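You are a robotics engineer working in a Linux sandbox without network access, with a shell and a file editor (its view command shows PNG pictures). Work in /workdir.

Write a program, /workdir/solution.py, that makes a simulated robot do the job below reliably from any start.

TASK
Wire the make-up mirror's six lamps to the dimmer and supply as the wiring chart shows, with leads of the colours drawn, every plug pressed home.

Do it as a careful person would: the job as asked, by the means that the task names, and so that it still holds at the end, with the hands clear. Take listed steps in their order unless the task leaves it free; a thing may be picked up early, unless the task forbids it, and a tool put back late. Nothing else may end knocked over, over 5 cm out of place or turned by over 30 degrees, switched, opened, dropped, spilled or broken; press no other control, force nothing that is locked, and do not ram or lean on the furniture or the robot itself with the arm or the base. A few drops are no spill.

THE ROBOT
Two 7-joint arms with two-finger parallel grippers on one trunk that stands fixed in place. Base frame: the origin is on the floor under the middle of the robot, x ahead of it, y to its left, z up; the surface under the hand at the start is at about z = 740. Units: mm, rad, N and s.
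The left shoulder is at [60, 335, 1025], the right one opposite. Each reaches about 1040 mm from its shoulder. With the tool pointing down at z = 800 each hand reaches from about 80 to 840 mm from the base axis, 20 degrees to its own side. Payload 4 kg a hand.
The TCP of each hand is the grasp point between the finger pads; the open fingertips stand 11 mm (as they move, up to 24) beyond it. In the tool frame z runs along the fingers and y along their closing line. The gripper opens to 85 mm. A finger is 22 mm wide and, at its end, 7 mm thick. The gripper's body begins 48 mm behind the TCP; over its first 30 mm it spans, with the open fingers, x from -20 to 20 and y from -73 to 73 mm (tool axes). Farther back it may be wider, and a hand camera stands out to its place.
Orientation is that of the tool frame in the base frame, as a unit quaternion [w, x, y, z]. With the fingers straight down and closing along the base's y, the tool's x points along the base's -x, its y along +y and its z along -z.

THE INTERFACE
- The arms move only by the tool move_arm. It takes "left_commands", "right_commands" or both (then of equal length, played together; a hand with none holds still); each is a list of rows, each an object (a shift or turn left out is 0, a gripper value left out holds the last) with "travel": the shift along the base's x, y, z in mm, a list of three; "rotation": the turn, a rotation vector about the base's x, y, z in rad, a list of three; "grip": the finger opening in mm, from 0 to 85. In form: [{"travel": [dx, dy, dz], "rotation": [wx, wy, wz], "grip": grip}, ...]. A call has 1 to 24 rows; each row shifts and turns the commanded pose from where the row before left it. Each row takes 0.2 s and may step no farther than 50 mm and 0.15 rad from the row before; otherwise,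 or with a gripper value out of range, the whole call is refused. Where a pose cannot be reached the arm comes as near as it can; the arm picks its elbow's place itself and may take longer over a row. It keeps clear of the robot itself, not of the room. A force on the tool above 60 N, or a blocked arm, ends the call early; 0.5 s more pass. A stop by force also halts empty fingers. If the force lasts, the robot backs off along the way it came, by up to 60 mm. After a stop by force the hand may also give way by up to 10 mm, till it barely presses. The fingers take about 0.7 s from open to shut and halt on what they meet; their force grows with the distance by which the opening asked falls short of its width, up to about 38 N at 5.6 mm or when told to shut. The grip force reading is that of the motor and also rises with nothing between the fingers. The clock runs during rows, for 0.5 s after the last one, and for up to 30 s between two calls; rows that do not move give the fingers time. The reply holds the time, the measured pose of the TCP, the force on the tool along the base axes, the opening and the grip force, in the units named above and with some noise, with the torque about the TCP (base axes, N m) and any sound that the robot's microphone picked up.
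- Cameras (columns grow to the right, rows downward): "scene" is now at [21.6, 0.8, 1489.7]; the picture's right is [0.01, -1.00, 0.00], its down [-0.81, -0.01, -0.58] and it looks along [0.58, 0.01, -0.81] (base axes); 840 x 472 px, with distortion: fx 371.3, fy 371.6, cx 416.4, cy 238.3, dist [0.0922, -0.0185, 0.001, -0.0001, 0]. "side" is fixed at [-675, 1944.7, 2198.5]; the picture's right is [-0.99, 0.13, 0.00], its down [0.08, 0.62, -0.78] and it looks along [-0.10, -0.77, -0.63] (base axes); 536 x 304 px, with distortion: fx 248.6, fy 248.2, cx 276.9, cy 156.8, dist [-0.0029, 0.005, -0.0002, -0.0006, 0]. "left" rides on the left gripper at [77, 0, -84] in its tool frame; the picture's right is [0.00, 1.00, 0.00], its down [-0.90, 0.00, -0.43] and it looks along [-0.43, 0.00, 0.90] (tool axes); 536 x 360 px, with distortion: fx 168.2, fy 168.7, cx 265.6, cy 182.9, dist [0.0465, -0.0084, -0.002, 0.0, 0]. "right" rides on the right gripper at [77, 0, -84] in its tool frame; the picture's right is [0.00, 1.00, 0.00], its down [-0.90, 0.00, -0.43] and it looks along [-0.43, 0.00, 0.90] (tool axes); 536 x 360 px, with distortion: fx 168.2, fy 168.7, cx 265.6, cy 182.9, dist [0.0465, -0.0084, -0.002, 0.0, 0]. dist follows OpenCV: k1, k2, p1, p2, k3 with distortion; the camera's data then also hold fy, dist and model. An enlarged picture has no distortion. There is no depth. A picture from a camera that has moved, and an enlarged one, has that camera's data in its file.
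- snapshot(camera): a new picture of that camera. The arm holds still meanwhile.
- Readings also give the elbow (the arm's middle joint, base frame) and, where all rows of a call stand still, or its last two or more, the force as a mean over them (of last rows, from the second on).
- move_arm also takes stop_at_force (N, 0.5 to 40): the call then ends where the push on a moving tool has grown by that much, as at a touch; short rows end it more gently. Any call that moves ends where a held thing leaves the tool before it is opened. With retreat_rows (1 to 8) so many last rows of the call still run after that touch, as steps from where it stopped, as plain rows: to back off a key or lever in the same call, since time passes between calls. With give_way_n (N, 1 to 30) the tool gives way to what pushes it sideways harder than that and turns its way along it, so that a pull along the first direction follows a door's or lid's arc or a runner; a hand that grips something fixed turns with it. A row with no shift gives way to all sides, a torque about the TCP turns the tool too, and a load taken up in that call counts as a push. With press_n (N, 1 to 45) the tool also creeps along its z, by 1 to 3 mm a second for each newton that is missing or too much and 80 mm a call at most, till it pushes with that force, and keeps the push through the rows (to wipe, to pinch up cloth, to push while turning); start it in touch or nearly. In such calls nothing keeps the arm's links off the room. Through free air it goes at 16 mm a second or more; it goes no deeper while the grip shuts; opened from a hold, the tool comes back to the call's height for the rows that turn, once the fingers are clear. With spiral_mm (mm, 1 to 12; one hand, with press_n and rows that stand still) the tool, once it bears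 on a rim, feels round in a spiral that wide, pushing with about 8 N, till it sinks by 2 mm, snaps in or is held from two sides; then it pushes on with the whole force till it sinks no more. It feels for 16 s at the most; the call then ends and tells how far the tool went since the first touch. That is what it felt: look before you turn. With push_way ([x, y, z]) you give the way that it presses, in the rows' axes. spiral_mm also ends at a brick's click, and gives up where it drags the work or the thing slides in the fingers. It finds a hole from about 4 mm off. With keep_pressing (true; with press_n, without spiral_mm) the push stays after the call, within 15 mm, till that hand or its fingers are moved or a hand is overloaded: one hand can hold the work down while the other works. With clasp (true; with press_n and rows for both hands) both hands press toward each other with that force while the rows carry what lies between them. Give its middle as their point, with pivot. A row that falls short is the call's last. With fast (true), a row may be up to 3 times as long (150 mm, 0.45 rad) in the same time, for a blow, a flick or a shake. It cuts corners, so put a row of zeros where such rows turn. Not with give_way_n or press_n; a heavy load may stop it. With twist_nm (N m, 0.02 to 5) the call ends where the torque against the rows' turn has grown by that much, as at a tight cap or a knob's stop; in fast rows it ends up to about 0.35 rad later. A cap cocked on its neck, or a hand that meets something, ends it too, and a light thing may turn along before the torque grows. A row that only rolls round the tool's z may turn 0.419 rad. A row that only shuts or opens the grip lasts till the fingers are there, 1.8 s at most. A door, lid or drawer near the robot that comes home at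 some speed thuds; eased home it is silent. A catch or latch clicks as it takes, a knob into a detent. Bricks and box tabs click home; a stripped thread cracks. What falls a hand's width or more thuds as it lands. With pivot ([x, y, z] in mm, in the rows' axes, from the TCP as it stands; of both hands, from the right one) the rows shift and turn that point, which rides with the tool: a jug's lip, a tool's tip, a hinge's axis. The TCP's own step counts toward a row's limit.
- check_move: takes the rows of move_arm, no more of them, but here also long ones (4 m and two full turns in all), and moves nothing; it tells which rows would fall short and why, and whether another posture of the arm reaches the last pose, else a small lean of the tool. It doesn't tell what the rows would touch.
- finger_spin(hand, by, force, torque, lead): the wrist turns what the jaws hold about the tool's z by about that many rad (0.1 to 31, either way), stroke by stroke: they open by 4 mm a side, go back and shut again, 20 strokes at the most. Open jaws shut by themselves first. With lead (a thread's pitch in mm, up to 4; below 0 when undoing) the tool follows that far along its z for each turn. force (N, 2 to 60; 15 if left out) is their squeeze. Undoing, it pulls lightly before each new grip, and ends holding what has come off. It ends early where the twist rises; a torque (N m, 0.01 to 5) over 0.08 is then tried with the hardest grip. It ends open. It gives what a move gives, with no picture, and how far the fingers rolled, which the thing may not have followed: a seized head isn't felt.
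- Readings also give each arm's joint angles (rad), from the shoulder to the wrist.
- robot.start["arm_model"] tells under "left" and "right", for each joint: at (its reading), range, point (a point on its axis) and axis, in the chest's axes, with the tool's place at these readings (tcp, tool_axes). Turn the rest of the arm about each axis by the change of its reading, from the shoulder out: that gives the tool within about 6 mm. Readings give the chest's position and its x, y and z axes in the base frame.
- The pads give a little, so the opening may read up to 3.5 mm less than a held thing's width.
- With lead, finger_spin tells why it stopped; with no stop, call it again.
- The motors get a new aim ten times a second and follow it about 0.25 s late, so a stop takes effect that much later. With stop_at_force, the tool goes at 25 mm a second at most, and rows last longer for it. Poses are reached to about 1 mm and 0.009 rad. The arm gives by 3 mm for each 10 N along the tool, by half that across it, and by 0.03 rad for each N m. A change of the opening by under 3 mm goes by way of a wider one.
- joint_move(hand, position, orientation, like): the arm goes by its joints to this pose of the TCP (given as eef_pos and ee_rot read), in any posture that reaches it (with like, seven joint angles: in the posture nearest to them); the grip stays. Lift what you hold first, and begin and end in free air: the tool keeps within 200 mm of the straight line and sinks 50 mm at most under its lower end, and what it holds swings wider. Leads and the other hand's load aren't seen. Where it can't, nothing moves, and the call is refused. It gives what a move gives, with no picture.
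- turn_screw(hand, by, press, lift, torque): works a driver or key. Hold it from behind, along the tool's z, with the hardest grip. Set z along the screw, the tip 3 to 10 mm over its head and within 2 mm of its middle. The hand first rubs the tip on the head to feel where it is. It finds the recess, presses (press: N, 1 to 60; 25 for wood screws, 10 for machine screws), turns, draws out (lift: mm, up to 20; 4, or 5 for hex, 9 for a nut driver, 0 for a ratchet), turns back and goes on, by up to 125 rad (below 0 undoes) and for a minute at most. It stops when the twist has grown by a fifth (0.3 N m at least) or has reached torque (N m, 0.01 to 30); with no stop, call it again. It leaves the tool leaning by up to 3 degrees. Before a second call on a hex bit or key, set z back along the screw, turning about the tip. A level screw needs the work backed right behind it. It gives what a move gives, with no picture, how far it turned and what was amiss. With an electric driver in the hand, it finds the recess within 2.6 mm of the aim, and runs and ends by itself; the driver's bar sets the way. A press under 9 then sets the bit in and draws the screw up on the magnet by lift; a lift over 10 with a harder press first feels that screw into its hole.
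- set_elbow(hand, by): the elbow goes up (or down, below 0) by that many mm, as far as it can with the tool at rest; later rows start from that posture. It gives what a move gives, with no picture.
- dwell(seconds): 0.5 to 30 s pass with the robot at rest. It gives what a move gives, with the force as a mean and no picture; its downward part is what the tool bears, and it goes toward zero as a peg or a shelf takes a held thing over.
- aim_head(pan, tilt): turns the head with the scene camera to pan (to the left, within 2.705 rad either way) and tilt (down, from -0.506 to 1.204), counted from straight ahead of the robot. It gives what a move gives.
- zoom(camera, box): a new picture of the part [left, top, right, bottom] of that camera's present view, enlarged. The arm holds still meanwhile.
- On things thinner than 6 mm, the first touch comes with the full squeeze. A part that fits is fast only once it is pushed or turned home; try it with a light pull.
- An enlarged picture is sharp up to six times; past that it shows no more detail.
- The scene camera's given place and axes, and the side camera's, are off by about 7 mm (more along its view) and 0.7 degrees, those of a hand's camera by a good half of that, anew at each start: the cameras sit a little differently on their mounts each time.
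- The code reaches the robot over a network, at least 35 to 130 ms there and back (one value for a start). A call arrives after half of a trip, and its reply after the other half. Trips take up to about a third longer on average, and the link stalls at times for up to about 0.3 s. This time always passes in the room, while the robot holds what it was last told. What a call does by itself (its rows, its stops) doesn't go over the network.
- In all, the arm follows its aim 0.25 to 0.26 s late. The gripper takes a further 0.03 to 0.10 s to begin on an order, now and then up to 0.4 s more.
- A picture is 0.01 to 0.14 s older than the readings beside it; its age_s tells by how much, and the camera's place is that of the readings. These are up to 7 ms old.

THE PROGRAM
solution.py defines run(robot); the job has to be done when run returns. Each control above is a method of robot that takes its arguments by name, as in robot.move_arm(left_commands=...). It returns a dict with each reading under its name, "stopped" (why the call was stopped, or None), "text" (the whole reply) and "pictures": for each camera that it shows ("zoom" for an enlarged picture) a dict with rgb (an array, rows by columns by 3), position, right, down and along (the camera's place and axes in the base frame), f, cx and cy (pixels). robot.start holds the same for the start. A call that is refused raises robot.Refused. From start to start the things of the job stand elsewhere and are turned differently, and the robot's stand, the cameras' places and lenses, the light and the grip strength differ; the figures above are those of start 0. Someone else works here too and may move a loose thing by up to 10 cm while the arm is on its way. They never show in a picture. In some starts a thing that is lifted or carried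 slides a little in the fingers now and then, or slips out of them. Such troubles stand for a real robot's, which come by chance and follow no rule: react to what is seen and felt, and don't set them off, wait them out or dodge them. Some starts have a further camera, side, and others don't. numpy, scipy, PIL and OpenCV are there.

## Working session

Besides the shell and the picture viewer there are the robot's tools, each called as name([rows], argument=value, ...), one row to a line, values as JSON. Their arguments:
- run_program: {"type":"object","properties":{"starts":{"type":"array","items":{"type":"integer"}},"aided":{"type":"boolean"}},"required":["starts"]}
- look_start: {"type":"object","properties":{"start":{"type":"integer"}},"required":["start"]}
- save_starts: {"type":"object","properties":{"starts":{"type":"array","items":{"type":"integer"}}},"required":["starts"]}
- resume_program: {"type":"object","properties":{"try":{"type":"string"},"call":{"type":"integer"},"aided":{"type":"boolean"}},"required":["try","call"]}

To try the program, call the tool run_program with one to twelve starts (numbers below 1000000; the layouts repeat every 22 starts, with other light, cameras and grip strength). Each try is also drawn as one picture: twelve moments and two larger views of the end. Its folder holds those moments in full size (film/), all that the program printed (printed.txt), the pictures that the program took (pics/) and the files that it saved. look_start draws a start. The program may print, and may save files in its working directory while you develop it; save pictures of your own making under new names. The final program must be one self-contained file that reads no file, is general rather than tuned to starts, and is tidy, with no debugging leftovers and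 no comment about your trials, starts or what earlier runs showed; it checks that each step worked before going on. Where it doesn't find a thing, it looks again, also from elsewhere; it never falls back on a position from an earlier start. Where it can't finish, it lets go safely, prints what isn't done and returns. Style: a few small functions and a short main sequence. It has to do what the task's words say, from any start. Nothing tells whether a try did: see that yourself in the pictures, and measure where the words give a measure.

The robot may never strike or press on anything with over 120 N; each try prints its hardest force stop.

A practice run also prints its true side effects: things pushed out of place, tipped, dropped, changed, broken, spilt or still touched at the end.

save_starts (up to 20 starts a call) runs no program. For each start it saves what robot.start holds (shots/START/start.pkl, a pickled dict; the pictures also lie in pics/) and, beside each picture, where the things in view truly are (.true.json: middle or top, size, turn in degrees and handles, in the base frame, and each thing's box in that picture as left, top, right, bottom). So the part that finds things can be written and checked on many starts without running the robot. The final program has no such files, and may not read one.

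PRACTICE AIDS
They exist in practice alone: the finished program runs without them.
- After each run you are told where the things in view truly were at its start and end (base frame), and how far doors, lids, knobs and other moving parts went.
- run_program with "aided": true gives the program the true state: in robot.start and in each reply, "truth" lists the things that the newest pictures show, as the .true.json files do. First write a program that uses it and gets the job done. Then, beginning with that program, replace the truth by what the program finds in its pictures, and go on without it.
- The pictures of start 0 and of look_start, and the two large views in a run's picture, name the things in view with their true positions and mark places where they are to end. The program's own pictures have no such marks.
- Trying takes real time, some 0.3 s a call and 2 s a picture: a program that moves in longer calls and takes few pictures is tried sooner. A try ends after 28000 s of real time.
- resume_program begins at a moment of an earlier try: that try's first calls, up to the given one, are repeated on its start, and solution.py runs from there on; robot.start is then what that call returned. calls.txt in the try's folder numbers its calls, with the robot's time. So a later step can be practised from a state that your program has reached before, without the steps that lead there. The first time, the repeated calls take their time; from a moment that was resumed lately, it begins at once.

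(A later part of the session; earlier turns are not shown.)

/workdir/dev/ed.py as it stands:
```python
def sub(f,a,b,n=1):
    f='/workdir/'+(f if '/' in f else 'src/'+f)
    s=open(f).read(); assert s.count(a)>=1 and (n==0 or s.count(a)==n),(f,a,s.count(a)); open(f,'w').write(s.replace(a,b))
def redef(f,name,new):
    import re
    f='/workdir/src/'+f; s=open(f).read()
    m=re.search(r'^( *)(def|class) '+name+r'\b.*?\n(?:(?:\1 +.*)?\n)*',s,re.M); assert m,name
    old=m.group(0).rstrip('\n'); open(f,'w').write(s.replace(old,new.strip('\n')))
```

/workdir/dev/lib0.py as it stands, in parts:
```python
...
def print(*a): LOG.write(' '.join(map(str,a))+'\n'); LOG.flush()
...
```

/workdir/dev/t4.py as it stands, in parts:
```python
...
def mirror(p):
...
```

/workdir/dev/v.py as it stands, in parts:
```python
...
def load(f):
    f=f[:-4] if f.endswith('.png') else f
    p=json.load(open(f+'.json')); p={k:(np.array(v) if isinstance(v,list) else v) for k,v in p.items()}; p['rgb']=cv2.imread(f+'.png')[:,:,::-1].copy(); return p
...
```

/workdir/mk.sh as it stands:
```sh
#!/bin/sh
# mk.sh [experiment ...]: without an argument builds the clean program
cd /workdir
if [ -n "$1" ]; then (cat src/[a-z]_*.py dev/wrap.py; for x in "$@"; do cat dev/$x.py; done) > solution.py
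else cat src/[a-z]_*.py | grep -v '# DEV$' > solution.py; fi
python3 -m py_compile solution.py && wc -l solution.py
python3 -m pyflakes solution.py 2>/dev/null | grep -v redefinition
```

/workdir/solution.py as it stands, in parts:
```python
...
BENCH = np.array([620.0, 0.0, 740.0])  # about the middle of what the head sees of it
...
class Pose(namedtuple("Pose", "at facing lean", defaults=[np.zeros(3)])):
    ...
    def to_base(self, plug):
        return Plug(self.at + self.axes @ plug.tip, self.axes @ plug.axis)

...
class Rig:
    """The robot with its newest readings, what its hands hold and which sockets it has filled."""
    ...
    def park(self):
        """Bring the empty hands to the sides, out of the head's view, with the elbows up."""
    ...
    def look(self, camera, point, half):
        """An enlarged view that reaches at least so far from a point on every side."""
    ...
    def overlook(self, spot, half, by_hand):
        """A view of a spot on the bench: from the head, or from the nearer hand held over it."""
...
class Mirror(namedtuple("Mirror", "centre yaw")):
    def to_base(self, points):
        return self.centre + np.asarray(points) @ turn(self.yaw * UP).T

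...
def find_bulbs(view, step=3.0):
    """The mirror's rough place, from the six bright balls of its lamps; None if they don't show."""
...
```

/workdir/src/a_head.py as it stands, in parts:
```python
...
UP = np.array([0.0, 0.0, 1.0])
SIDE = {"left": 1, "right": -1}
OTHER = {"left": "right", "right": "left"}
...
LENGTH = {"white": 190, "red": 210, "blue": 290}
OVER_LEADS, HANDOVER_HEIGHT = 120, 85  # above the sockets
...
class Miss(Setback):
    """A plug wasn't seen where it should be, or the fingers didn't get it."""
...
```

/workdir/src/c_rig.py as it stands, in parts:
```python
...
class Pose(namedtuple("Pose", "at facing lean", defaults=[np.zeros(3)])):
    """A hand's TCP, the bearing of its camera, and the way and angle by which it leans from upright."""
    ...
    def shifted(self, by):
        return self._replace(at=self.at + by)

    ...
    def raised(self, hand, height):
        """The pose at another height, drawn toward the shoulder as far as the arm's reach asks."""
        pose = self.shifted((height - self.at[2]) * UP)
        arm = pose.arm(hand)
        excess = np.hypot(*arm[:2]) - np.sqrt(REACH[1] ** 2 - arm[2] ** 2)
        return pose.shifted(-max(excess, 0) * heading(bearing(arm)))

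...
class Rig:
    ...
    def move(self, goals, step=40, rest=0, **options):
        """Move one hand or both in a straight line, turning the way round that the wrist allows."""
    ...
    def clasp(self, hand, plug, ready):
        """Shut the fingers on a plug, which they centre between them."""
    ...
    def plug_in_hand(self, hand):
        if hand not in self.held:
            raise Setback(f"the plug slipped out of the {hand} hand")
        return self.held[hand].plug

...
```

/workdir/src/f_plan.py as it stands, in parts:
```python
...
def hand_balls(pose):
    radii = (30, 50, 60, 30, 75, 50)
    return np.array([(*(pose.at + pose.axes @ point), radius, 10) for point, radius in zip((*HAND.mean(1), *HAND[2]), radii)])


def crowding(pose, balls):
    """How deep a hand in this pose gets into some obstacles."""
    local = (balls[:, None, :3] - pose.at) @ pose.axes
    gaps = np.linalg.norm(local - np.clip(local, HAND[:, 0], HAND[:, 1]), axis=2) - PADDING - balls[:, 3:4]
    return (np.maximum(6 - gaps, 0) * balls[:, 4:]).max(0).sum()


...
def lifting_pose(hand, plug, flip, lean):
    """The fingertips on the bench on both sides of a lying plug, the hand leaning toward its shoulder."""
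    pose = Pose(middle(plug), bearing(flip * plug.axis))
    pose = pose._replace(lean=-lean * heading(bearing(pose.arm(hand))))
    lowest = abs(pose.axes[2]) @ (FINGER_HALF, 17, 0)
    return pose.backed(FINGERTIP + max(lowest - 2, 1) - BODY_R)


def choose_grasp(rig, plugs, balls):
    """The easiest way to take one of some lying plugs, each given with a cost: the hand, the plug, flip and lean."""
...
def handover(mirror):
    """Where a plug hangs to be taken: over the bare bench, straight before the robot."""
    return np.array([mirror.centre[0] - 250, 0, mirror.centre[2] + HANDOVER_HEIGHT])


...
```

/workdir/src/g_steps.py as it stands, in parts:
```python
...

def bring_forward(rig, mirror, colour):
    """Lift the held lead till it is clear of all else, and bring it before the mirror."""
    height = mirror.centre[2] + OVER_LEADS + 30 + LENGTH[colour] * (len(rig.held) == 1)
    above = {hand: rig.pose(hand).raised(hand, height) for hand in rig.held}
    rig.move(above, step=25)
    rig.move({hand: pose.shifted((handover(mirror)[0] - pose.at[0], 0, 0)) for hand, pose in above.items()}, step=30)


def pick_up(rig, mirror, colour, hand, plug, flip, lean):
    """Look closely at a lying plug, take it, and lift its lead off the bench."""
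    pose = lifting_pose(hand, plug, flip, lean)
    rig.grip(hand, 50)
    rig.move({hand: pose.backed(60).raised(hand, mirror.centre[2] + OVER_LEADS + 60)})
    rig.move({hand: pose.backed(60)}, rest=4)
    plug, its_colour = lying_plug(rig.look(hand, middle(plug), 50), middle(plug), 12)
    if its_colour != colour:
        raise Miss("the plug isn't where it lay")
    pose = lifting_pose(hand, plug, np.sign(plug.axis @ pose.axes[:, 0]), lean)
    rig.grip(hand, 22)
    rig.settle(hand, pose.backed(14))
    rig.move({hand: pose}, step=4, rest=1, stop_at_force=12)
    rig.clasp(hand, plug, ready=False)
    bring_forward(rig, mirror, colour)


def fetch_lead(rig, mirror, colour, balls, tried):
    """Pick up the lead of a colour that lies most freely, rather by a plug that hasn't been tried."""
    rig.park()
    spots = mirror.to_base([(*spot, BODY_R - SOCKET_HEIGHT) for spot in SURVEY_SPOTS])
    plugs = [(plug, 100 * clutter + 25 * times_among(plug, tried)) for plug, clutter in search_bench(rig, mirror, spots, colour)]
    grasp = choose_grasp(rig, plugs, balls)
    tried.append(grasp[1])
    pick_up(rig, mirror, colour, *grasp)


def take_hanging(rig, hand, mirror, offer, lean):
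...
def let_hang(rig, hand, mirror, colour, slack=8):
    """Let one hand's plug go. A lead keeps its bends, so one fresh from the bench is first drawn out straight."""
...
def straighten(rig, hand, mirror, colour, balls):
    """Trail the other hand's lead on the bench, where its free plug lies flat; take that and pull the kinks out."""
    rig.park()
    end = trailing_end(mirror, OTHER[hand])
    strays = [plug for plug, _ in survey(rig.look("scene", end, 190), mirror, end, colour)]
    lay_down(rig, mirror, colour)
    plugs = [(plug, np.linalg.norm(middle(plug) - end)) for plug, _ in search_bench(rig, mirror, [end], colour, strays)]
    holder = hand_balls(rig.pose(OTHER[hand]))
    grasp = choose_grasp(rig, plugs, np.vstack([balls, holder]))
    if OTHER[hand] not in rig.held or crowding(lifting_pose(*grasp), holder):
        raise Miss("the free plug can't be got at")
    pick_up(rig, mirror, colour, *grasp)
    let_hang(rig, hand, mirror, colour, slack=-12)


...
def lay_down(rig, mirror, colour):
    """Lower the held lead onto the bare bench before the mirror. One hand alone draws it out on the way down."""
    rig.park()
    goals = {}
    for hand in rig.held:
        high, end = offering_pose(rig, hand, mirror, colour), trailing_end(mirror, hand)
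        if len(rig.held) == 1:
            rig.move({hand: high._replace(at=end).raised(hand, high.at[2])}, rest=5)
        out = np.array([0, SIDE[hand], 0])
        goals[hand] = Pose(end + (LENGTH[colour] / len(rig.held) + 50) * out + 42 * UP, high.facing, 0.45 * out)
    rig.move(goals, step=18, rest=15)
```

View /workdir/v/a.png

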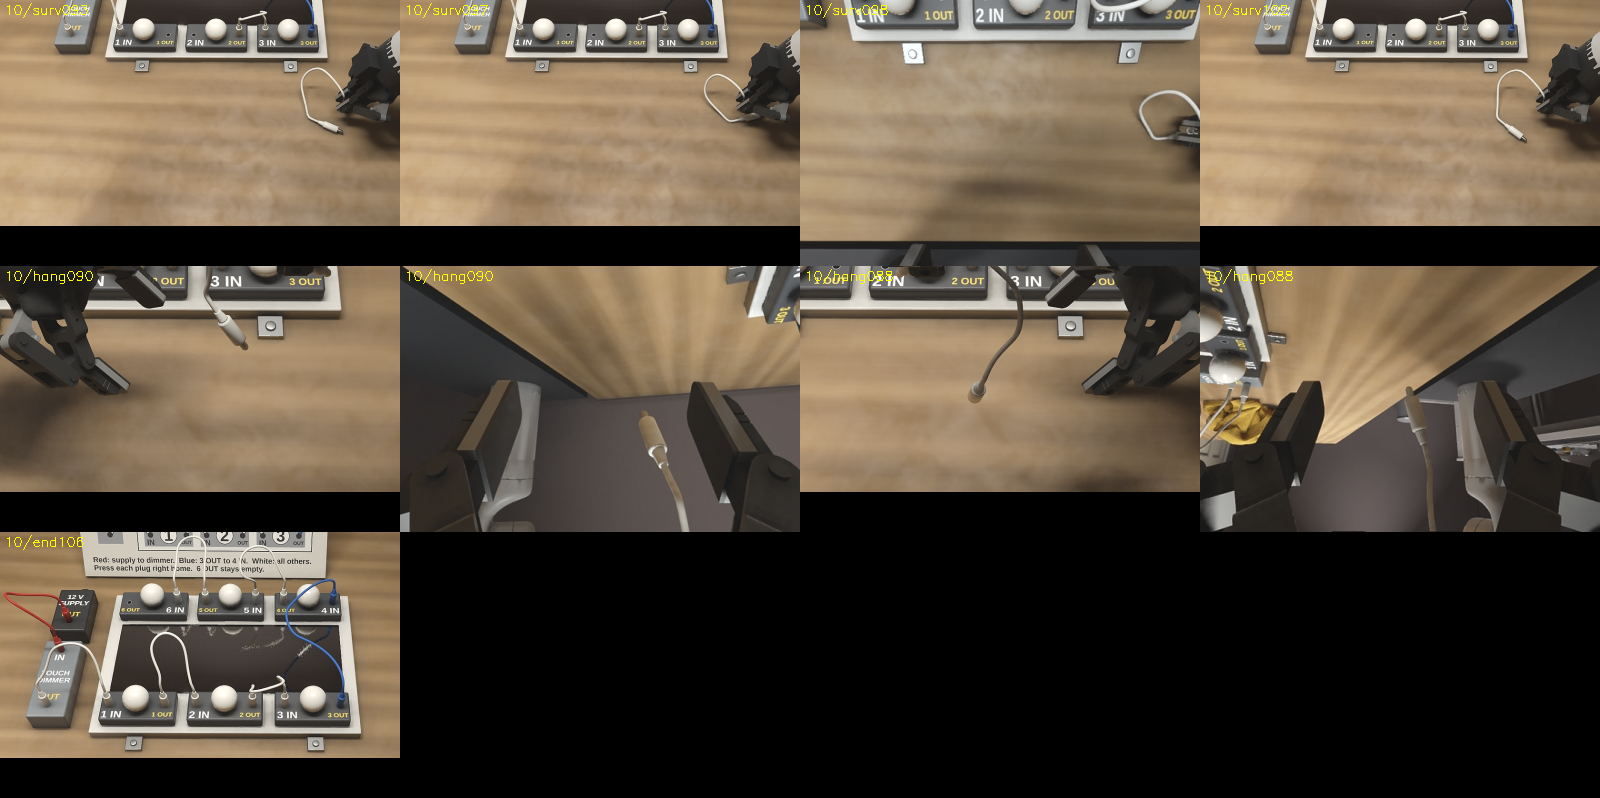

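```bash
cd /workdir/dev && python3 - <<'P'
from ed import *
sub('g_steps.py','''        out = np.array([0, SIDE[hand], 0])
        goals[hand] = Pose(end + (LENGTH[colour] / len(rig.held) + 50) * out + 42 * UP, high.facing, 0.45 * out)
''','''        out, lean = np.array([0, SIDE[hand], 0]), max(0.4 - abs(rig.plug_in_hand(hand).axis[2]), 0.1)
        goals[hand] = Pose(end + (LENGTH[colour] / len(rig.held) + 50) * out + 42 * UP, high.facing, lean * out)
''')
sub('g_steps.py','''    rig.move({hand: pose.shifted((handover(mirror)[0] - pose.at[0], 0, 0)) for hand, pose in above.items()}, step=30)
''','''    for hand, pose in above.items():
        pose.at[:2] = handover(mirror)[0], pose.at[1] if len(above) == 1 else 70 * SIDE[hand]
    rig.move(above, step=30)
''')
sub('g_steps.py','''    holder = hand_balls(rig.pose(OTHER[hand]))
    grasp = choose_grasp(rig, plugs, np.vstack([balls, holder]))
    if OTHER[hand] not in rig.held or crowding(lifting_pose(*grasp), holder):
        raise Miss("the free plug can't be got at")
''','''    holder = rig.pose(OTHER[hand])
    grasp = choose_grasp(rig, plugs, np.vstack([balls, hand_balls(holder)]))
    pose = lifting_pose(*grasp)
    if not rig.held or crowding(pose, hand_balls(holder)) or SIDE[hand] * (pose.at - holder.at)[1] < 45:
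        raise Miss("the free plug can't be got at")
''')
P
sed -n '/^def straighten/,/^def take_free/p' ../src/g_steps.py
```

```text
def straighten(rig, hand, mirror, colour, balls):
    """Trail the other hand's lead on the bench, where its free plug lies flat; take that and pull the kinks out."""
    rig.park()
    end = trailing_end(mirror, OTHER[hand])
    strays = [plug for plug, _ in survey(rig.look("scene", end, 190), mirror, end, colour)]
    lay_down(rig, mirror, colour)
    plugs = [(plug, np.linalg.norm(middle(plug) - end)) for plug, _ in search_bench(rig, mirror, [end], colour, strays)]
    holder = rig.pose(OTHER[hand])
    grasp = choose_grasp(rig, plugs, np.vstack([balls, hand_balls(holder)]))
    pose = lifting_pose(*grasp)
    if not rig.held or crowding(pose, hand_balls(holder)) or SIDE[hand] * (pose.at - holder.at)[1] < 45:
        raise Miss("the free plug can't be got at")
    pick_up(rig, mirror, colour, *grasp)
    let_hang(rig, hand, mirror, colour, slack=-12)


def take_free_end(rig, hand, mirror, colour, lean, balls):
```

```bash
cd /workdir/dev && python3 - <<'P'
from ed import *
redef('g_steps.py','bring_forward','''
def lift(rig, mirror, colour):
    """Lift the held lead till it is clear of all else."""
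    height = mirror.centre[2] + OVER_LEADS + 30 + LENGTH[colour] * (len(rig.held) == 1)
    rig.move({hand: rig.pose(hand).raised(hand, height) for hand in rig.held}, step=25)


def bring_forward(rig, mirror, colour):
    """Lift the held lead and bring it before the mirror."""
    lift(rig, mirror, colour)
    goals = {}
    for hand in rig.held:
        pose = rig.pose(hand)
        y = pose.at[1] if len(rig.held) == 1 else 75 * SIDE[hand]
        goals[hand] = pose._replace(at=np.array([handover(mirror)[0], y, pose.at[2]]))
    rig.move(goals, step=30)
''')
sub('g_steps.py','''    """Look closely at a lying plug, take it, and lift its lead off the bench."""''','''    """Look closely at a lying plug and take hold of it."""''')
sub('g_steps.py','''    rig.clasp(hand, plug, ready=False)
    bring_forward(rig, mirror, colour)
''','''    rig.clasp(hand, plug, ready=False)
''')
sub('g_steps.py','''    tried.append(grasp[1])
    pick_up(rig, mirror, colour, *grasp)
''','''    tried.append(grasp[1])
    pick_up(rig, mirror, colour, *grasp)
    bring_forward(rig, mirror, colour)
''')
sub('g_steps.py','''    pick_up(rig, mirror, colour, *grasp)
    let_hang(''','''    pick_up(rig, mirror, colour, *grasp)
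    lift(rig, mirror, colour)
    let_hang(''')
sub('g_steps.py','pick_up','take_lying',0)
P
cd .. && cat > dev/t17.py <<'P'
import pickle, numpy as np, cv2
tiles=[]
for s in range(22):
    st=pickle.load(open(f'/workdir/shots/{s}/start.pkl','rb')); p=st['pictures']['scene']
    import json,glob
    T=json.load(open(glob.glob(f'/workdir/shots/{s}/pics/*scene.true.json')[0]))
    T=T if isinstance(T,list) else T.get('things',T)
    names=[t['name'] for t in T]
    from collections import Counter
    print(s,dict(Counter(names)))
P
python3 dev/t17.py | cut -c1-230; ./mk.sh
```

```text
0 {'red link lead': 1, 'red barrel plug': 2, 'blue link lead': 1, 'blue barrel plug': 2, 'white link lead': 4, 'white barrel plug': 6}
1 {'red link lead': 1, 'red barrel plug': 2, 'blue link lead': 1, 'blue barrel plug': 2, 'white link lead': 4, 'white barrel plug': 6}
2 {'red link lead': 1, 'red barrel plug': 2, 'blue link lead': 1, 'blue barrel plug': 2, 'white link lead': 4, 'white barrel plug': 6}
3 {'red link lead': 1, 'red barrel plug': 2, 'blue link lead': 1, 'blue barrel plug': 2, 'white link lead': 4, 'white barrel plug': 6}
4 {'red link lead': 1, 'red barrel plug': 2, 'blue link lead': 1, 'blue barrel plug': 2, 'white link lead': 4, 'white barrel plug': 6}
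5 {'red link lead': 1, 'red barrel plug': 2, 'blue link lead': 1, 'blue barrel plug': 2, 'white link lead': 4, 'white barrel plug': 6}
6 {'red link lead': 1, 'red barrel plug': 2, 'blue link lead': 1, 'blue barrel plug': 2, 'white link lead': 4, 'white barrel plug': 6}
7 {'red link lead': 1, 'red barrel plug': 2, 'blue link lead': 1, 'blue barrel plug': 2, 'white link lead': 4, 'white barrel plug': 6}
8 {'red link lead': 1, 'red barrel plug': 2, 'blue link lead': 1, 'blue barrel plug': 2, 'white link lead': 4, 'white barrel plug': 6}
9 {'red link lead': 1, 'red barrel plug': 2, 'blue link lead': 1, 'blue barrel plug': 2, 'white link lead': 4, 'white barrel plug': 6}
10 {'red link lead': 1, 'red barrel plug': 2, 'blue link lead': 1, 'blue barrel plug': 2, 'white link lead': 4, 'white barrel plug': 6}
11 {'red link lead': 1, 'red barrel plug': 2, 'blue link lead': 1, 'blue barrel plug': 2, 'white link lead': 4, 'white barrel plug': 6}
12 {'red link lead': 1, 'red barrel plug': 2, 'blue link lead': 1, 'blue barrel plug': 2, 'white link lead': 4, 'white barrel plug': 6}
13 {'red link lead': 1, 'red barrel plug': 2, 'blue link lead': 1, 'blue barrel plug': 2, 'white link lead': 4, 'white barrel plug': 6}
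14 {'red link lead': 1, 'red barrel plug': 2, 'blue link lead': 1, 'blue barrel plug': 2, 'white link lead': 4, 'white barrel plug': 6}
15 {'red link lead': 1, 'red barrel plug': 2, 'blue link lead': 1, 'blue barrel plug': 2, 'white link lead': 4, 'white barrel plug': 6}
16 {'red link lead': 1, 'red barrel plug': 2, 'blue link lead': 1, 'blue barrel plug': 2, 'white link lead': 4, 'white barrel plug': 6}
17 {'red link lead': 1, 'red barrel plug': 2, 'blue link lead': 1, 'blue barrel plug': 2, 'white link lead': 4, 'white barrel plug': 6}
18 {'red link lead': 1, 'red barrel plug': 2, 'blue link lead': 1, 'blue barrel plug': 2, 'white link lead': 4, 'white barrel plug': 6}
19 {'red link lead': 1, 'red barrel plug': 2, 'blue link lead': 1, 'blue barrel plug': 2, 'white link lead': 4, 'white barrel plug': 6}
20 {'red link lead': 1, 'red barrel plug': 2, 'blue link lead': 1, 'blue barrel plug': 2, 'white link lead': 4, 'white barrel plug': 6}
21 {'red link lead': 1, 'red barrel plug': 2, 'blue link lead': 1, 'blue barrel plug': 2, 'white link lead': 4, 'white barrel plug': 6}
1017 solution.py
```

```bash
cd /workdir && cat > dev/x7.py <<'P'
def run(robot):
    rig = Rig(robot); rig.park()
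    mirror = find_bulbs(rig.overlook(BENCH, 330, by_hand=False))
    v = rig.look("scene", mirror.to_base((110, 40, 70)), 235)
    cv2.imwrite("chart.png", v.rgb[..., ::-1])
P
cp solution.py /tmp/clean.py; python3 - <<'P'
import pickle, numpy as np, cv2
tiles=[]
for s in range(22):
    st=pickle.load(open(f'/workdir/shots/{s}/start.pkl','rb')); p=st['pictures']['scene']
    L=np.array([p['right'],p['down'],p['along']])@(np.array([740,10,830])-p['position']); u,v=(p['f']*L[:2]/L[2]+(p['cx'],p['cy'])).astype(int)
    im=cv2.getRectSubPix(p['rgb'],(300,220),(float(u),float(v)))
    cv2.putText(im,str(s),(5,20),0,.6,(255,255,0),2); tiles.append(im)
tiles+=[tiles[0]*0]*2
cv2.imwrite('/workdir/v/a.png',np.vstack([np.hstack(tiles[i:i+6]) for i in range(0,24,6)])[...,::-1])
P
```

```text
(no output)
```

View /workdir/v/a.png

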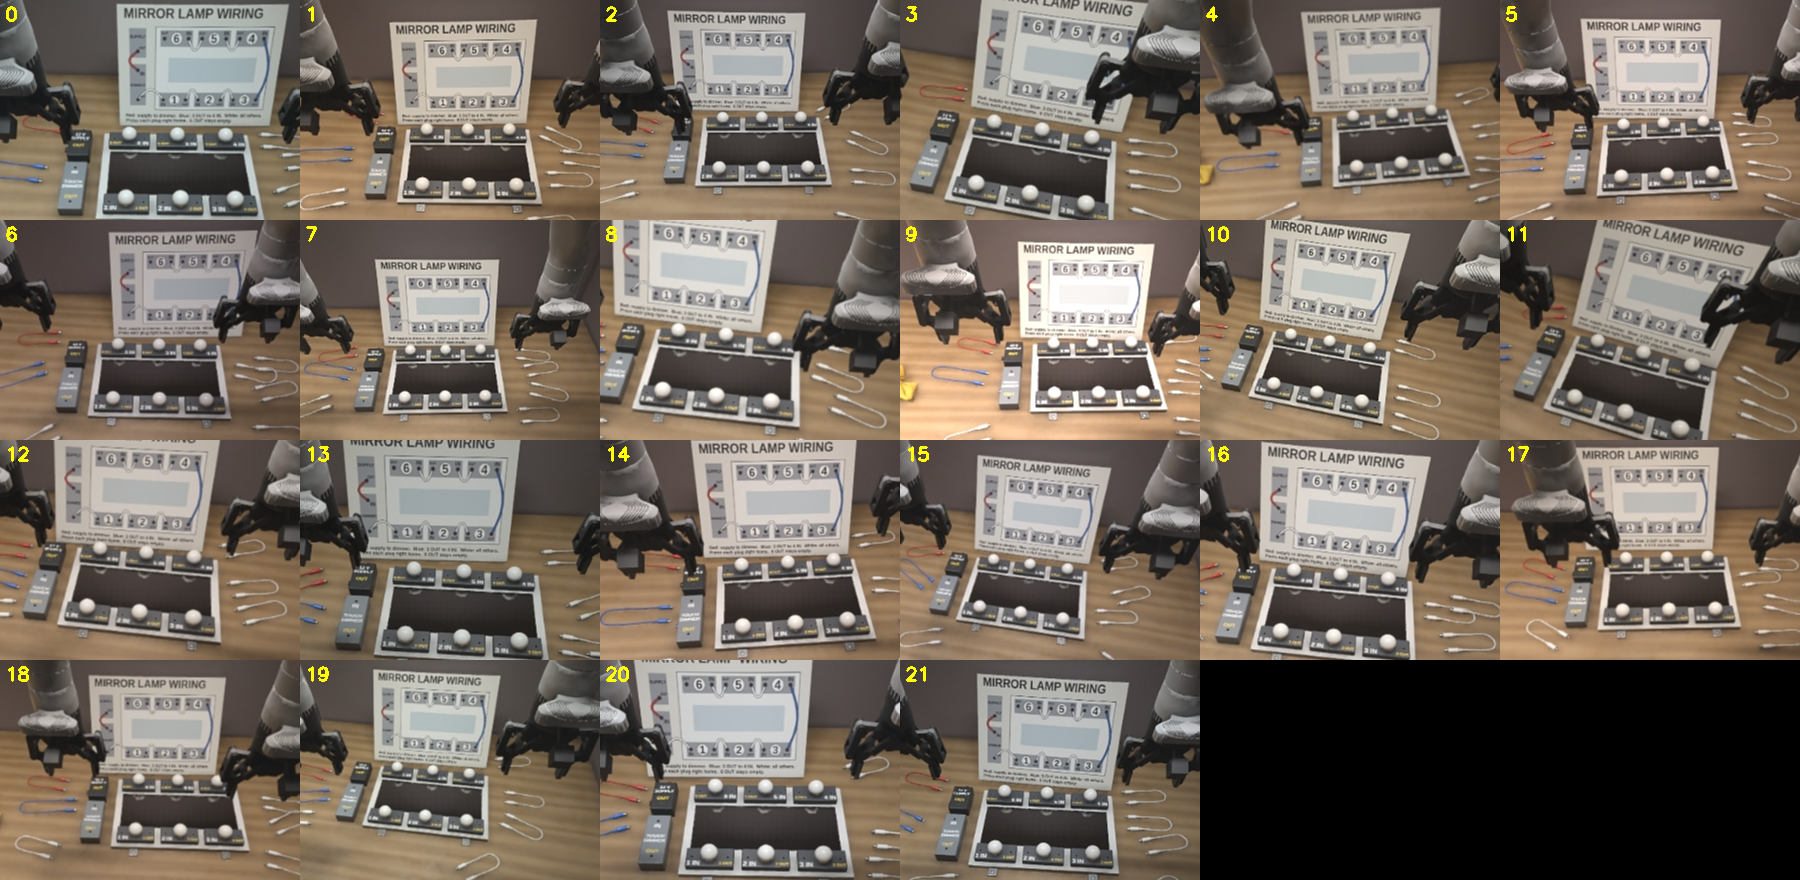

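```bash
cd /workdir && ./mk.sh x2; df -h /workdir | tail -1
```

```text
1131 solution.py
/dev/vda        252G  7.2G   74G   9% /
```

run_program(starts=[57,58,61,63,64,65,72,75], aided=true)

```text
start 57: the program ran to its end; ended at 782 s after 460 calls; force stops 0; side effects: none; picture: runs/037_start57/film.png
truly, at the start (base frame, mm): red link lead middle [663.0, 414.0, 743.0]; red barrel plug middle [676.0, 339.0, 745.0], turned 20.0 degrees; red barrel plug middle [715.0, 358.0, 745.0], turned -146.0 degrees; blue link lead middle [595.0, 419.0, 742.0]; blue barrel plug middle [553.0, 333.0, 745.0], turned -12.0 degrees; blue barrel plug middle [596.0, 324.0, 745.0], turned 167.0 degrees; white link lead middle [362.0, 280.0, 743.0]; white barrel plug middle [349.0, 210.0, 745.0], turned 3.0 degrees; white barrel plug middle [393.0, 216.0, 745.0], turned -166.0 degrees; white link lead middle [482.0, -400.0, 744.0]; white barrel plug middle [460.0, -331.0, 745.0], turned -180.0 degrees; white barrel plug middle [505.0, -332.0, 746.0], turned 155.0 degrees; white link lead middle [516.0, -342.0, 743.0]; white barrel plug middle [504.0, -272.0, 745.0], turned 170.0 degrees; white barrel plug middle [548.0, -278.0, 745.0], turned -6.0 degrees; white link lead middle [662.0, -376.0, 743.0]
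truly, at the end (base frame, mm): red link lead middle [638.0, 224.0, 855.0]; red barrel plug middle [658.0, 225.0, 786.0], turned 161.0 degrees; red barrel plug middle [598.0, 224.0, 786.0], turned -139.0 degrees; blue link lead middle [604.0, -167.0, 826.0]; blue barrel plug middle [498.0, -195.0, 786.0], turned 102.0 degrees; blue barrel plug middle [698.0, -196.0, 786.0], turned -123.0 degrees; white link lead middle [710.0, -88.0, 851.0]; white barrel plug middle [698.0, -70.0, 786.0], turned 169.0 degrees; white barrel plug middle [698.0, -116.0, 786.0], turned -165.0 degrees; white link lead middle [710.0, 23.0, 850.0]; white barrel plug middle [698.0, 9.0, 786.0], turned 167.0 degrees; white barrel plug middle [698.0, 55.0, 786.0], turned 145.0 degrees; white link lead middle [511.0, -99.0, 850.0]; white barrel plug middle [498.0, -115.0, 786.0], turned -164.0 degrees; white barrel plug middle [498.0, -69.0, 786.0], turned 148.0 degrees; white link lead middle [510.0, 177.0, 849.0]
All seven leads are plugged in.

start 58: the program ran to its end; ended at 895 s after 528 calls; force stops 0; side effects: none; picture: runs/037_start58/film.png
truly, at the start (base frame, mm): red link lead middle [784.0, 308.0, 743.0]; red barrel plug middle [746.0, 242.0, 745.0], turned -19.0 degrees; red barrel plug middle [789.0, 232.0, 745.0], turned 175.0 degrees; blue link lead middle [585.0, 341.0, 742.0]; blue barrel plug middle [561.0, 248.0, 745.0], turned -1.0 degrees; blue barrel plug middle [605.0, 247.0, 745.0], turned 178.0 degrees; white link lead middle [411.0, 290.0, 743.0]; white barrel plug middle [401.0, 220.0, 745.0], turned 5.0 degrees; white barrel plug middle [445.0, 227.0, 745.0], turned -165.0 degrees; white link lead middle [418.0, -397.0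, 743.0]; white barrel plug middle [369.0, -345.0, 745.0], turned 30.0 degrees; white barrel plug middle [409.0, -326.0, 745.0], turned -160.0 degrees; white link lead middle [476.0, -426.0, 743.0]; white barrel plug middle [475.0, -354.0, 745.0], turned -13.0 degrees; white barrel plug middle [517.0, -367.0, 745.0], turned 157.0 degrees; white link lead middle [634.0, -391.0, 743.0]
truly, at the end (base frame, mm): red link lead middle [639.0, 177.0, 855.0]; red barrel plug middle [658.0, 176.0, 786.0], turned 165.0 degrees; red barrel plug middle [598.0, 174.0, 786.0], turned -143.0 degrees; blue link lead middle [606.0, -217.0, 831.0]; blue barrel plug middle [498.0, -245.0, 786.0], turned 103.0 degrees; blue barrel plug middle [698.0, -246.0, 786.0], turned -124.0 degrees; white link lead middle [717.0, -11.0, 848.0]; white barrel plug middle [698.0, 5.0, 786.0], turned 164.0 degrees; white barrel plug middle [698.0, -39.0, 786.0], turned -165.0 degrees; white link lead middle [708.0, -149.0, 852.0]; white barrel plug middle [697.0, -165.0, 786.0], turned -167.0 degrees; white barrel plug middle [698.0, -120.0, 786.0], turned 160.0 degrees; white link lead middle [511.0, -151.0, 849.0]; white barrel plug middle [498.0, -165.0, 786.0], turned -163.0 degrees; white barrel plug middle [498.0, -120.0, 786.0], turned 151.0 degrees; white link lead middle [511.0, 127.0, 848.0]
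1 OUT to 2 IN: the fingers didn't shut on the plug
1 OUT to 2 IN: stopped in row 3 (right hand): the held thing left the tool; the commanded pose is now the measured one
1 OUT to 2 IN: stopped in row 18 (right hand): the held thing left the tool; the commanded pose is now the measured one
All seven leads are plugged in.

start 61: the program ran to its end; ended at 816 s after 476 calls; force stops 0; side effects: none; picture: runs/037_start61/film.png
truly, at the start (base frame, mm): red link lead middle [771.0, 384.0, 743.0]; red barrel plug middle [719.0, 329.0, 745.0], turned -33.0 degrees; red barrel plug middle [758.0, 309.0, 745.0], turned 162.0 degrees; blue link lead middle [669.0, 394.0, 742.0]; blue barrel plug middle [623.0, 310.0, 745.0], turned -15.0 degrees; blue barrel plug middle [665.0, 298.0, 745.0], turned 164.0 degrees; white link lead middle [526.0, 324.0, 743.0]; white barrel plug middle [470.0, 280.0, 745.0], turned -39.0 degrees; white barrel plug middle [506.0, 256.0, 745.0], turned 152.0 degrees; white link lead middle [485.0, -350.0, 743.0]; white barrel plug middle [458.0, -284.0, 745.0], turned 9.0 degrees; white barrel plug middle [502.0, -280.0, 745.0], turned 180.0 degrees; white link lead middle [587.0, -390.0, 743.0]; white barrel plug middle [582.0, -319.0, 745.0], turned -10.0 degrees; white barrel plug middle [625.0, -330.0, 745.0], turned 160.0 degrees; white link lead middle [705.0, -338.0, 743.0]
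truly, at the end (base frame, mm): red link lead middle [690.0, 225.0, 855.0]; red barrel plug middle [708.0, 225.0, 786.0], turned 157.0 degrees; red barrel plug middle [648.0, 225.0, 786.0], turned -133.0 degrees; blue link lead middle [655.0, -158.0, 830.0]; blue barrel plug middle [548.0, -194.0, 786.0], turned 153.0 degrees; blue barrel plug middle [748.0, -195.0, 786.0], turned -119.0 degrees; white link lead middle [762.0, 35.0, 850.0]; white barrel plug middle [748.0, 56.0, 786.0], turned 163.0 degrees; white barrel plug middle [747.0, 10.0, 786.0], turned 171.0 degrees; white link lead middle [764.0, -98.0, 849.0]; white barrel plug middle [748.0, -115.0, 786.0], turned -148.0 degrees; white barrel plug middle [748.0, -69.0, 786.0], turned 138.0 degrees; white link lead middle [561.0, -97.0, 851.0]; white barrel plug middle [548.0, -115.0, 786.0], turned -164.0 degrees; white barrel plug middle [548.0, -70.0, 786.0], turned 152.0 degrees; white link lead middle [562.0, 175.0, 847.0]
5 IN to 4 OUT: stopped in row 8 (right hand): the held thing left the tool; the commanded pose is now the measured one
All seven leads are plugged in.

start 63: the program ran to its end; ended at 825 s after 481 calls; force stops 0; side effects: none; picture: runs/037_start63/film.png
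truly, at the start (base frame, mm): red link lead middle [738.0, 535.0, 743.0]; red barrel plug middle [701.0, 468.0, 745.0], turned -18.0 degrees; red barrel plug middle [744.0, 459.0, 745.0], turned 176.0 degrees; blue link lead middle [607.0, 518.0, 742.0]; blue barrel plug middle [605.0, 422.0, 745.0], turned 12.0 degrees; blue barrel plug middle [648.0, 431.0, 745.0], turned -169.0 degrees; white link lead middle [521.0, 519.0, 743.0]; white barrel plug middle [504.0, 449.0, 745.0], turned 0.0 degrees; white barrel plug middle [548.0, 452.0, 745.0], turned -170.0 degrees; white link lead middle [439.0, -119.0, 743.0]; white barrel plug middle [382.0, -76.0, 745.0], turned 39.0 degrees; white barrel plug middle [418.0, -51.0, 745.0], turned -150.0 degrees; white link lead middle [572.0, -249.0, 743.0]; white barrel plug middle [579.0, -178.0, 745.0], turned -19.0 degrees; white barrel plug middle [619.0, -196.0, 745.0], turned 151.0 degrees; white link lead middle [696.0, -268.0, 743.0]
truly, at the end (base frame, mm): red link lead middle [689.0, 327.0, 855.0]; red barrel plug middle [708.0, 326.0, 786.0], turned 163.0 degrees; red barrel plug middle [648.0, 325.0, 786.0], turned -148.0 degrees; blue link lead middle [655.0, -59.0, 832.0]; blue barrel plug middle [548.0, -95.0, 786.0], turned 158.0 degrees; blue barrel plug middle [748.0, -95.0, 786.0], turned -122.0 degrees; white link lead middle [765.0, 136.0, 849.0]; white barrel plug middle [748.0, 155.0, 786.0], turned 165.0 degrees; white barrel plug middle [748.0, 110.0, 786.0], turned 169.0 degrees; white link lead middle [759.0, 3.0, 851.0]; white barrel plug middle [748.0, -15.0, 786.0], turned -166.0 degrees; white barrel plug middle [748.0, 31.0, 786.0], turned 159.0 degrees; white link lead middle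 [561.0, 2.0, 851.0]; white barrel plug middle [548.0, -15.0, 786.0], turned -164.0 degrees; white barrel plug middle [548.0, 31.0, 786.0], turned 152.0 degrees; white link lead middle [561.0, 278.0, 848.0]
1 OUT to 2 IN: stopped in row 8 (right hand): the held thing left the tool; the commanded pose is now the measured one
1 OUT to 2 IN: stopped in row 11 (right hand): the held thing left the tool; the commanded pose is now the measured one
All seven leads are plugged in.

start 64: the program ran to its end; ended at 894 s after 509 calls; force stops 0; side effects: none; picture: runs/037_start64/film.png
truly, at the start (base frame, mm): red link lead middle [730.0, 374.0, 743.0]; red barrel plug middle [690.0, 309.0, 745.0], turned -21.0 degrees; red barrel plug middle [733.0, 298.0, 745.0], turned 173.0 degrees; blue link lead middle [582.0, 413.0, 742.0]; blue barrel plug middle [595.0, 318.0, 745.0], turned 22.0 degrees; blue barrel plug middle [636.0, 334.0, 745.0], turned -159.0 degrees; white link lead middle [354.0, 326.0, 743.0]; white barrel plug middle [362.0, 255.0, 745.0], turned 19.0 degrees; white barrel plug middle [402.0, 273.0, 745.0], turned -150.0 degrees; white link lead middle [375.0, -212.0, 743.0]; white barrel plug middle [330.0, -158.0, 745.0], turned 26.0 degrees; white barrel plug middle [370.0, -141.0, 745.0], turned -163.0 degrees; white link lead middle [496.0, -346.0, 743.0]; white barrel plug middle [474.0, -278.0, 745.0], turned 4.0 degrees; white barrel plug middle [518.0, -279.0, 745.0], turned 175.0 degrees; white link lead middle [572.0, -372.0, 743.0]
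truly, at the end (base frame, mm): red link lead middle [638.0, 226.0, 855.0]; red barrel plug middle [658.0, 225.0, 786.0], turned 160.0 degrees; red barrel plug middle [598.0, 225.0, 786.0], turned -137.0 degrees; blue link lead middle [606.0, -165.0, 826.0]; blue barrel plug middle [499.0, -194.0, 786.0], turned 103.0 degrees; blue barrel plug middle [698.0, -195.0, 786.0], turned -126.0 degrees; white link lead middle [714.0, -88.0, 849.0]; white barrel plug middle [698.0, -70.0, 786.0], turned 160.0 degrees; white barrel plug middle [698.0, -115.0, 786.0], turned -134.0 degrees; white link lead middle [706.0, 25.0, 851.0]; white barrel plug middle [698.0, 55.0, 786.0], turned -36.0 degrees; white barrel plug middle [698.0, 10.0, 786.0], turned -16.0 degrees; white link lead middle [513.0, -99.0, 849.0]; white barrel plug middle [498.0, -115.0, 786.0], turned -165.0 degrees; white barrel plug middle [498.0, -70.0, 786.0], turned 146.0 degrees; white link lead middle [511.0, 176.0, 848.0]
6 IN to 5 OUT: stopped in row 14 (right hand): the held thing left the tool; the commanded pose is now the measured one
6 IN to 5 OUT: stopped in row 8 (right hand): the held thing left the tool; the commanded pose is now the measured one
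1 OUT to 2 IN: the plug isn't where it lay
All seven leads are plugged in.

start 65: the program ran to its end; ended at 916 s after 528 calls; force stops 1, the hardest at 60 N; side effects: none; picture: runs/037_start65/film.png
truly, at the start (base frame, mm): red link lead middle [781.0, 434.0, 743.0]; red barrel plug middle [740.0, 370.0, 745.0], turned -21.0 degrees; red barrel plug middle [782.0, 358.0, 745.0], turned 172.0 degrees; blue link lead middle [635.0, 482.0, 742.0]; blue barrel plug middle [576.0, 406.0, 745.0], turned -24.0 degrees; blue barrel plug middle [616.0, 388.0, 745.0], turned 155.0 degrees; white link lead middle [405.0, 321.0, 743.0]; white barrel plug middle [390.0, 251.0, 745.0], turned 2.0 degrees; white barrel plug middle [434.0, 256.0, 745.0], turned -168.0 degrees; white link lead middle [442.0, -288.0, 743.0]; white barrel plug middle [386.0, -244.0, 745.0], turned 38.0 degrees; white barrel plug middle [422.0, -220.0, 745.0], turned -151.0 degrees; white link lead middle [581.0, -330.0, 743.0]; white barrel plug middle [541.0, -271.0, 745.0], turned 20.0 degrees; white barrel plug middle [583.0, -258.0, 745.0], turned -169.0 degrees; white link lead middle [643.0, -298.0, 743.0]
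truly, at the end (base frame, mm): red link lead middle [613.0, 303.0, 836.0]; red barrel plug middle [598.0, 276.0, 786.0], turned -74.0 degrees; red barrel plug middle [658.0, 275.0, 786.0], turned 79.0 degrees; blue link lead middle [606.0, -109.0, 830.0]; blue barrel plug middle [498.0, -146.0, 786.0], turned 154.0 degrees; blue barrel plug middle [698.0, -145.0, 786.0], turned -124.0 degrees; white link lead middle [716.0, 88.0, 849.0]; white barrel plug middle [698.0, 106.0, 786.0], turned 163.0 degrees; white barrel plug middle [698.0, 60.0, 786.0], turned 179.0 degrees; white link lead middle [711.0, -48.0, 851.0]; white barrel plug middle [698.0, -65.0, 786.0], turned -164.0 degrees; white barrel plug middle [698.0, -19.0, 786.0], turned 143.0 degrees; white link lead middle [514.0, -48.0, 849.0]; white barrel plug middle [498.0, -65.0, 786.0], turned -163.0 degrees; white barrel plug middle [498.0, -20.0, 786.0], turned 149.0 degrees; white link lead middle [511.0, 227.0, 849.0]
3 OUT to 4 IN: stopped in row 4 (left hand): the force on the tool passed its limit at 60 N (the readings are from after the stop); the commanded pose is now the measured one
All seven leads are plugged in.

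start 72: the program ran to its end; ended at 909 s after 524 calls; force stops 0; side effects: none; picture: runs/037_start72/film.png
truly, at the start (base frame, mm): red link lead middle [761.0, 385.0, 743.0]; red barrel plug middle [745.0, 310.0, 745.0], turned -1.0 degrees; red barrel plug middle [789.0, 314.0, 745.0], turned -166.0 degrees; blue link lead middle [594.0, 417.0, 742.0]; blue barrel plug middle [612.0, 323.0, 745.0], turned 24.0 degrees; blue barrel plug middle [652.0, 341.0, 745.0], turned -157.0 degrees; white link lead middle [373.0, 310.0, 743.0]; white barrel plug middle [394.0, 241.0, 745.0], turned 31.0 degrees; white barrel plug middle [430.0, 267.0, 745.0], turned -139.0 degrees; white link lead middle [427.0, -369.0, 743.0]; white barrel plug middle [401.0, -303.0, 745.0], turned 8.0 degrees; white barrel plug middle [445.0, -300.0, 745.0], turned 178.0 degrees; white link lead middle [577.0, -391.0, 743.0]; white barrel plug middle [535.0, -333.0, 745.0], turned -174.0 degrees; white barrel plug middle [577.0, -320.0, 745.0], turned 24.0 degrees; white link lead middle [626.0, -342.0, 745.0]
truly, at the end (base frame, mm): red link lead middle [614.0, 252.0, 837.0]; red barrel plug middle [598.0, 225.0, 786.0], turned -77.0 degrees; red barrel plug middle [658.0, 225.0, 786.0], turned 77.0 degrees; blue link lead middle [604.0, -166.0, 824.0]; blue barrel plug middle [498.0, -195.0, 786.0], turned 102.0 degrees; blue barrel plug middle [698.0, -194.0, 786.0], turned -125.0 degrees; white link lead middle [711.0, 38.0, 850.0]; white barrel plug middle [698.0, 55.0, 786.0], turned 165.0 degrees; white barrel plug middle [698.0, 10.0, 786.0], turned 167.0 degrees; white link lead middle [712.0, -99.0, 851.0]; white barrel plug middle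 [698.0, -115.0, 786.0], turned -166.0 degrees; white barrel plug middle [698.0, -70.0, 786.0], turned 164.0 degrees; white link lead middle [513.0, -100.0, 849.0]; white barrel plug middle [498.0, -115.0, 786.0], turned -160.0 degrees; white barrel plug middle [498.0, -70.0, 786.0], turned 137.0 degrees; white link lead middle [509.0, 178.0, 848.0]
All seven leads are plugged in.

start 75: the program ran to its end; ended at 878 s after 497 calls; force stops 0; side effects: none; picture: runs/037_start75/film.png
truly, at the start (base frame, mm): red link lead middle [801.0, 280.0, 743.0]; red barrel plug middle [758.0, 217.0, 745.0], turned -24.0 degrees; red barrel plug middle [800.0, 203.0, 745.0], turned 170.0 degrees; blue link lead middle [668.0, 316.0, 742.0]; blue barrel plug middle [627.0, 230.0, 745.0], turned -12.0 degrees; blue barrel plug middle [670.0, 220.0, 745.0], turned 167.0 degrees; white link lead middle [432.0, 253.0, 743.0]; white barrel plug middle [429.0, 181.0, 745.0], turned 11.0 degrees; white barrel plug middle [471.0, 193.0, 745.0], turned -159.0 degrees; white link lead middle [458.0, -422.0, 743.0]; white barrel plug middle [444.0, -352.0, 745.0], turned -2.0 degrees; white barrel plug middle [487.0, -357.0, 745.0], turned 169.0 degrees; white link lead middle [598.0, -435.0, 743.0]; white barrel plug middle [580.0, -366.0, 745.0], turned 1.0 degrees; white barrel plug middle [624.0, -369.0, 745.0], turned 172.0 degrees; white link lead middle [661.0, -476.0, 743.0]
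truly, at the end (base frame, mm): red link lead middle [690.0, 125.0, 855.0]; red barrel plug middle [708.0, 125.0, 786.0], turned 159.0 degrees; red barrel plug middle [648.0, 125.0, 786.0], turned -137.0 degrees; blue link lead middle [655.0, -262.0, 822.0]; blue barrel plug middle [549.0, -294.0, 786.0], turned 108.0 degrees; blue barrel plug middle [748.0, -295.0, 786.0], turned -108.0 degrees; white link lead middle [764.0, -64.0, 849.0]; white barrel plug middle [748.0, -45.0, 786.0], turned 164.0 degrees; white barrel plug middle [748.0, -90.0, 786.0], turned -180.0 degrees; white link lead middle [764.0, -199.0, 849.0]; white barrel plug middle [748.0, -215.0, 786.0], turned -164.0 degrees; white barrel plug middle [748.0, -170.0, 786.0], turned 151.0 degrees; white link lead middle [562.0, -198.0, 848.0]; white barrel plug middle [548.0, -215.0, 786.0], turned -166.0 degrees; white barrel plug middle [548.0, -170.0, 786.0], turned 155.0 degrees; white link lead middle [535.0, 78.0, 848.0]
dimmer OUT to 1 IN: stopped in row 7 (right hand): the held thing left the tool; the commanded pose is now the measured one
All seven leads are plugged in.
```

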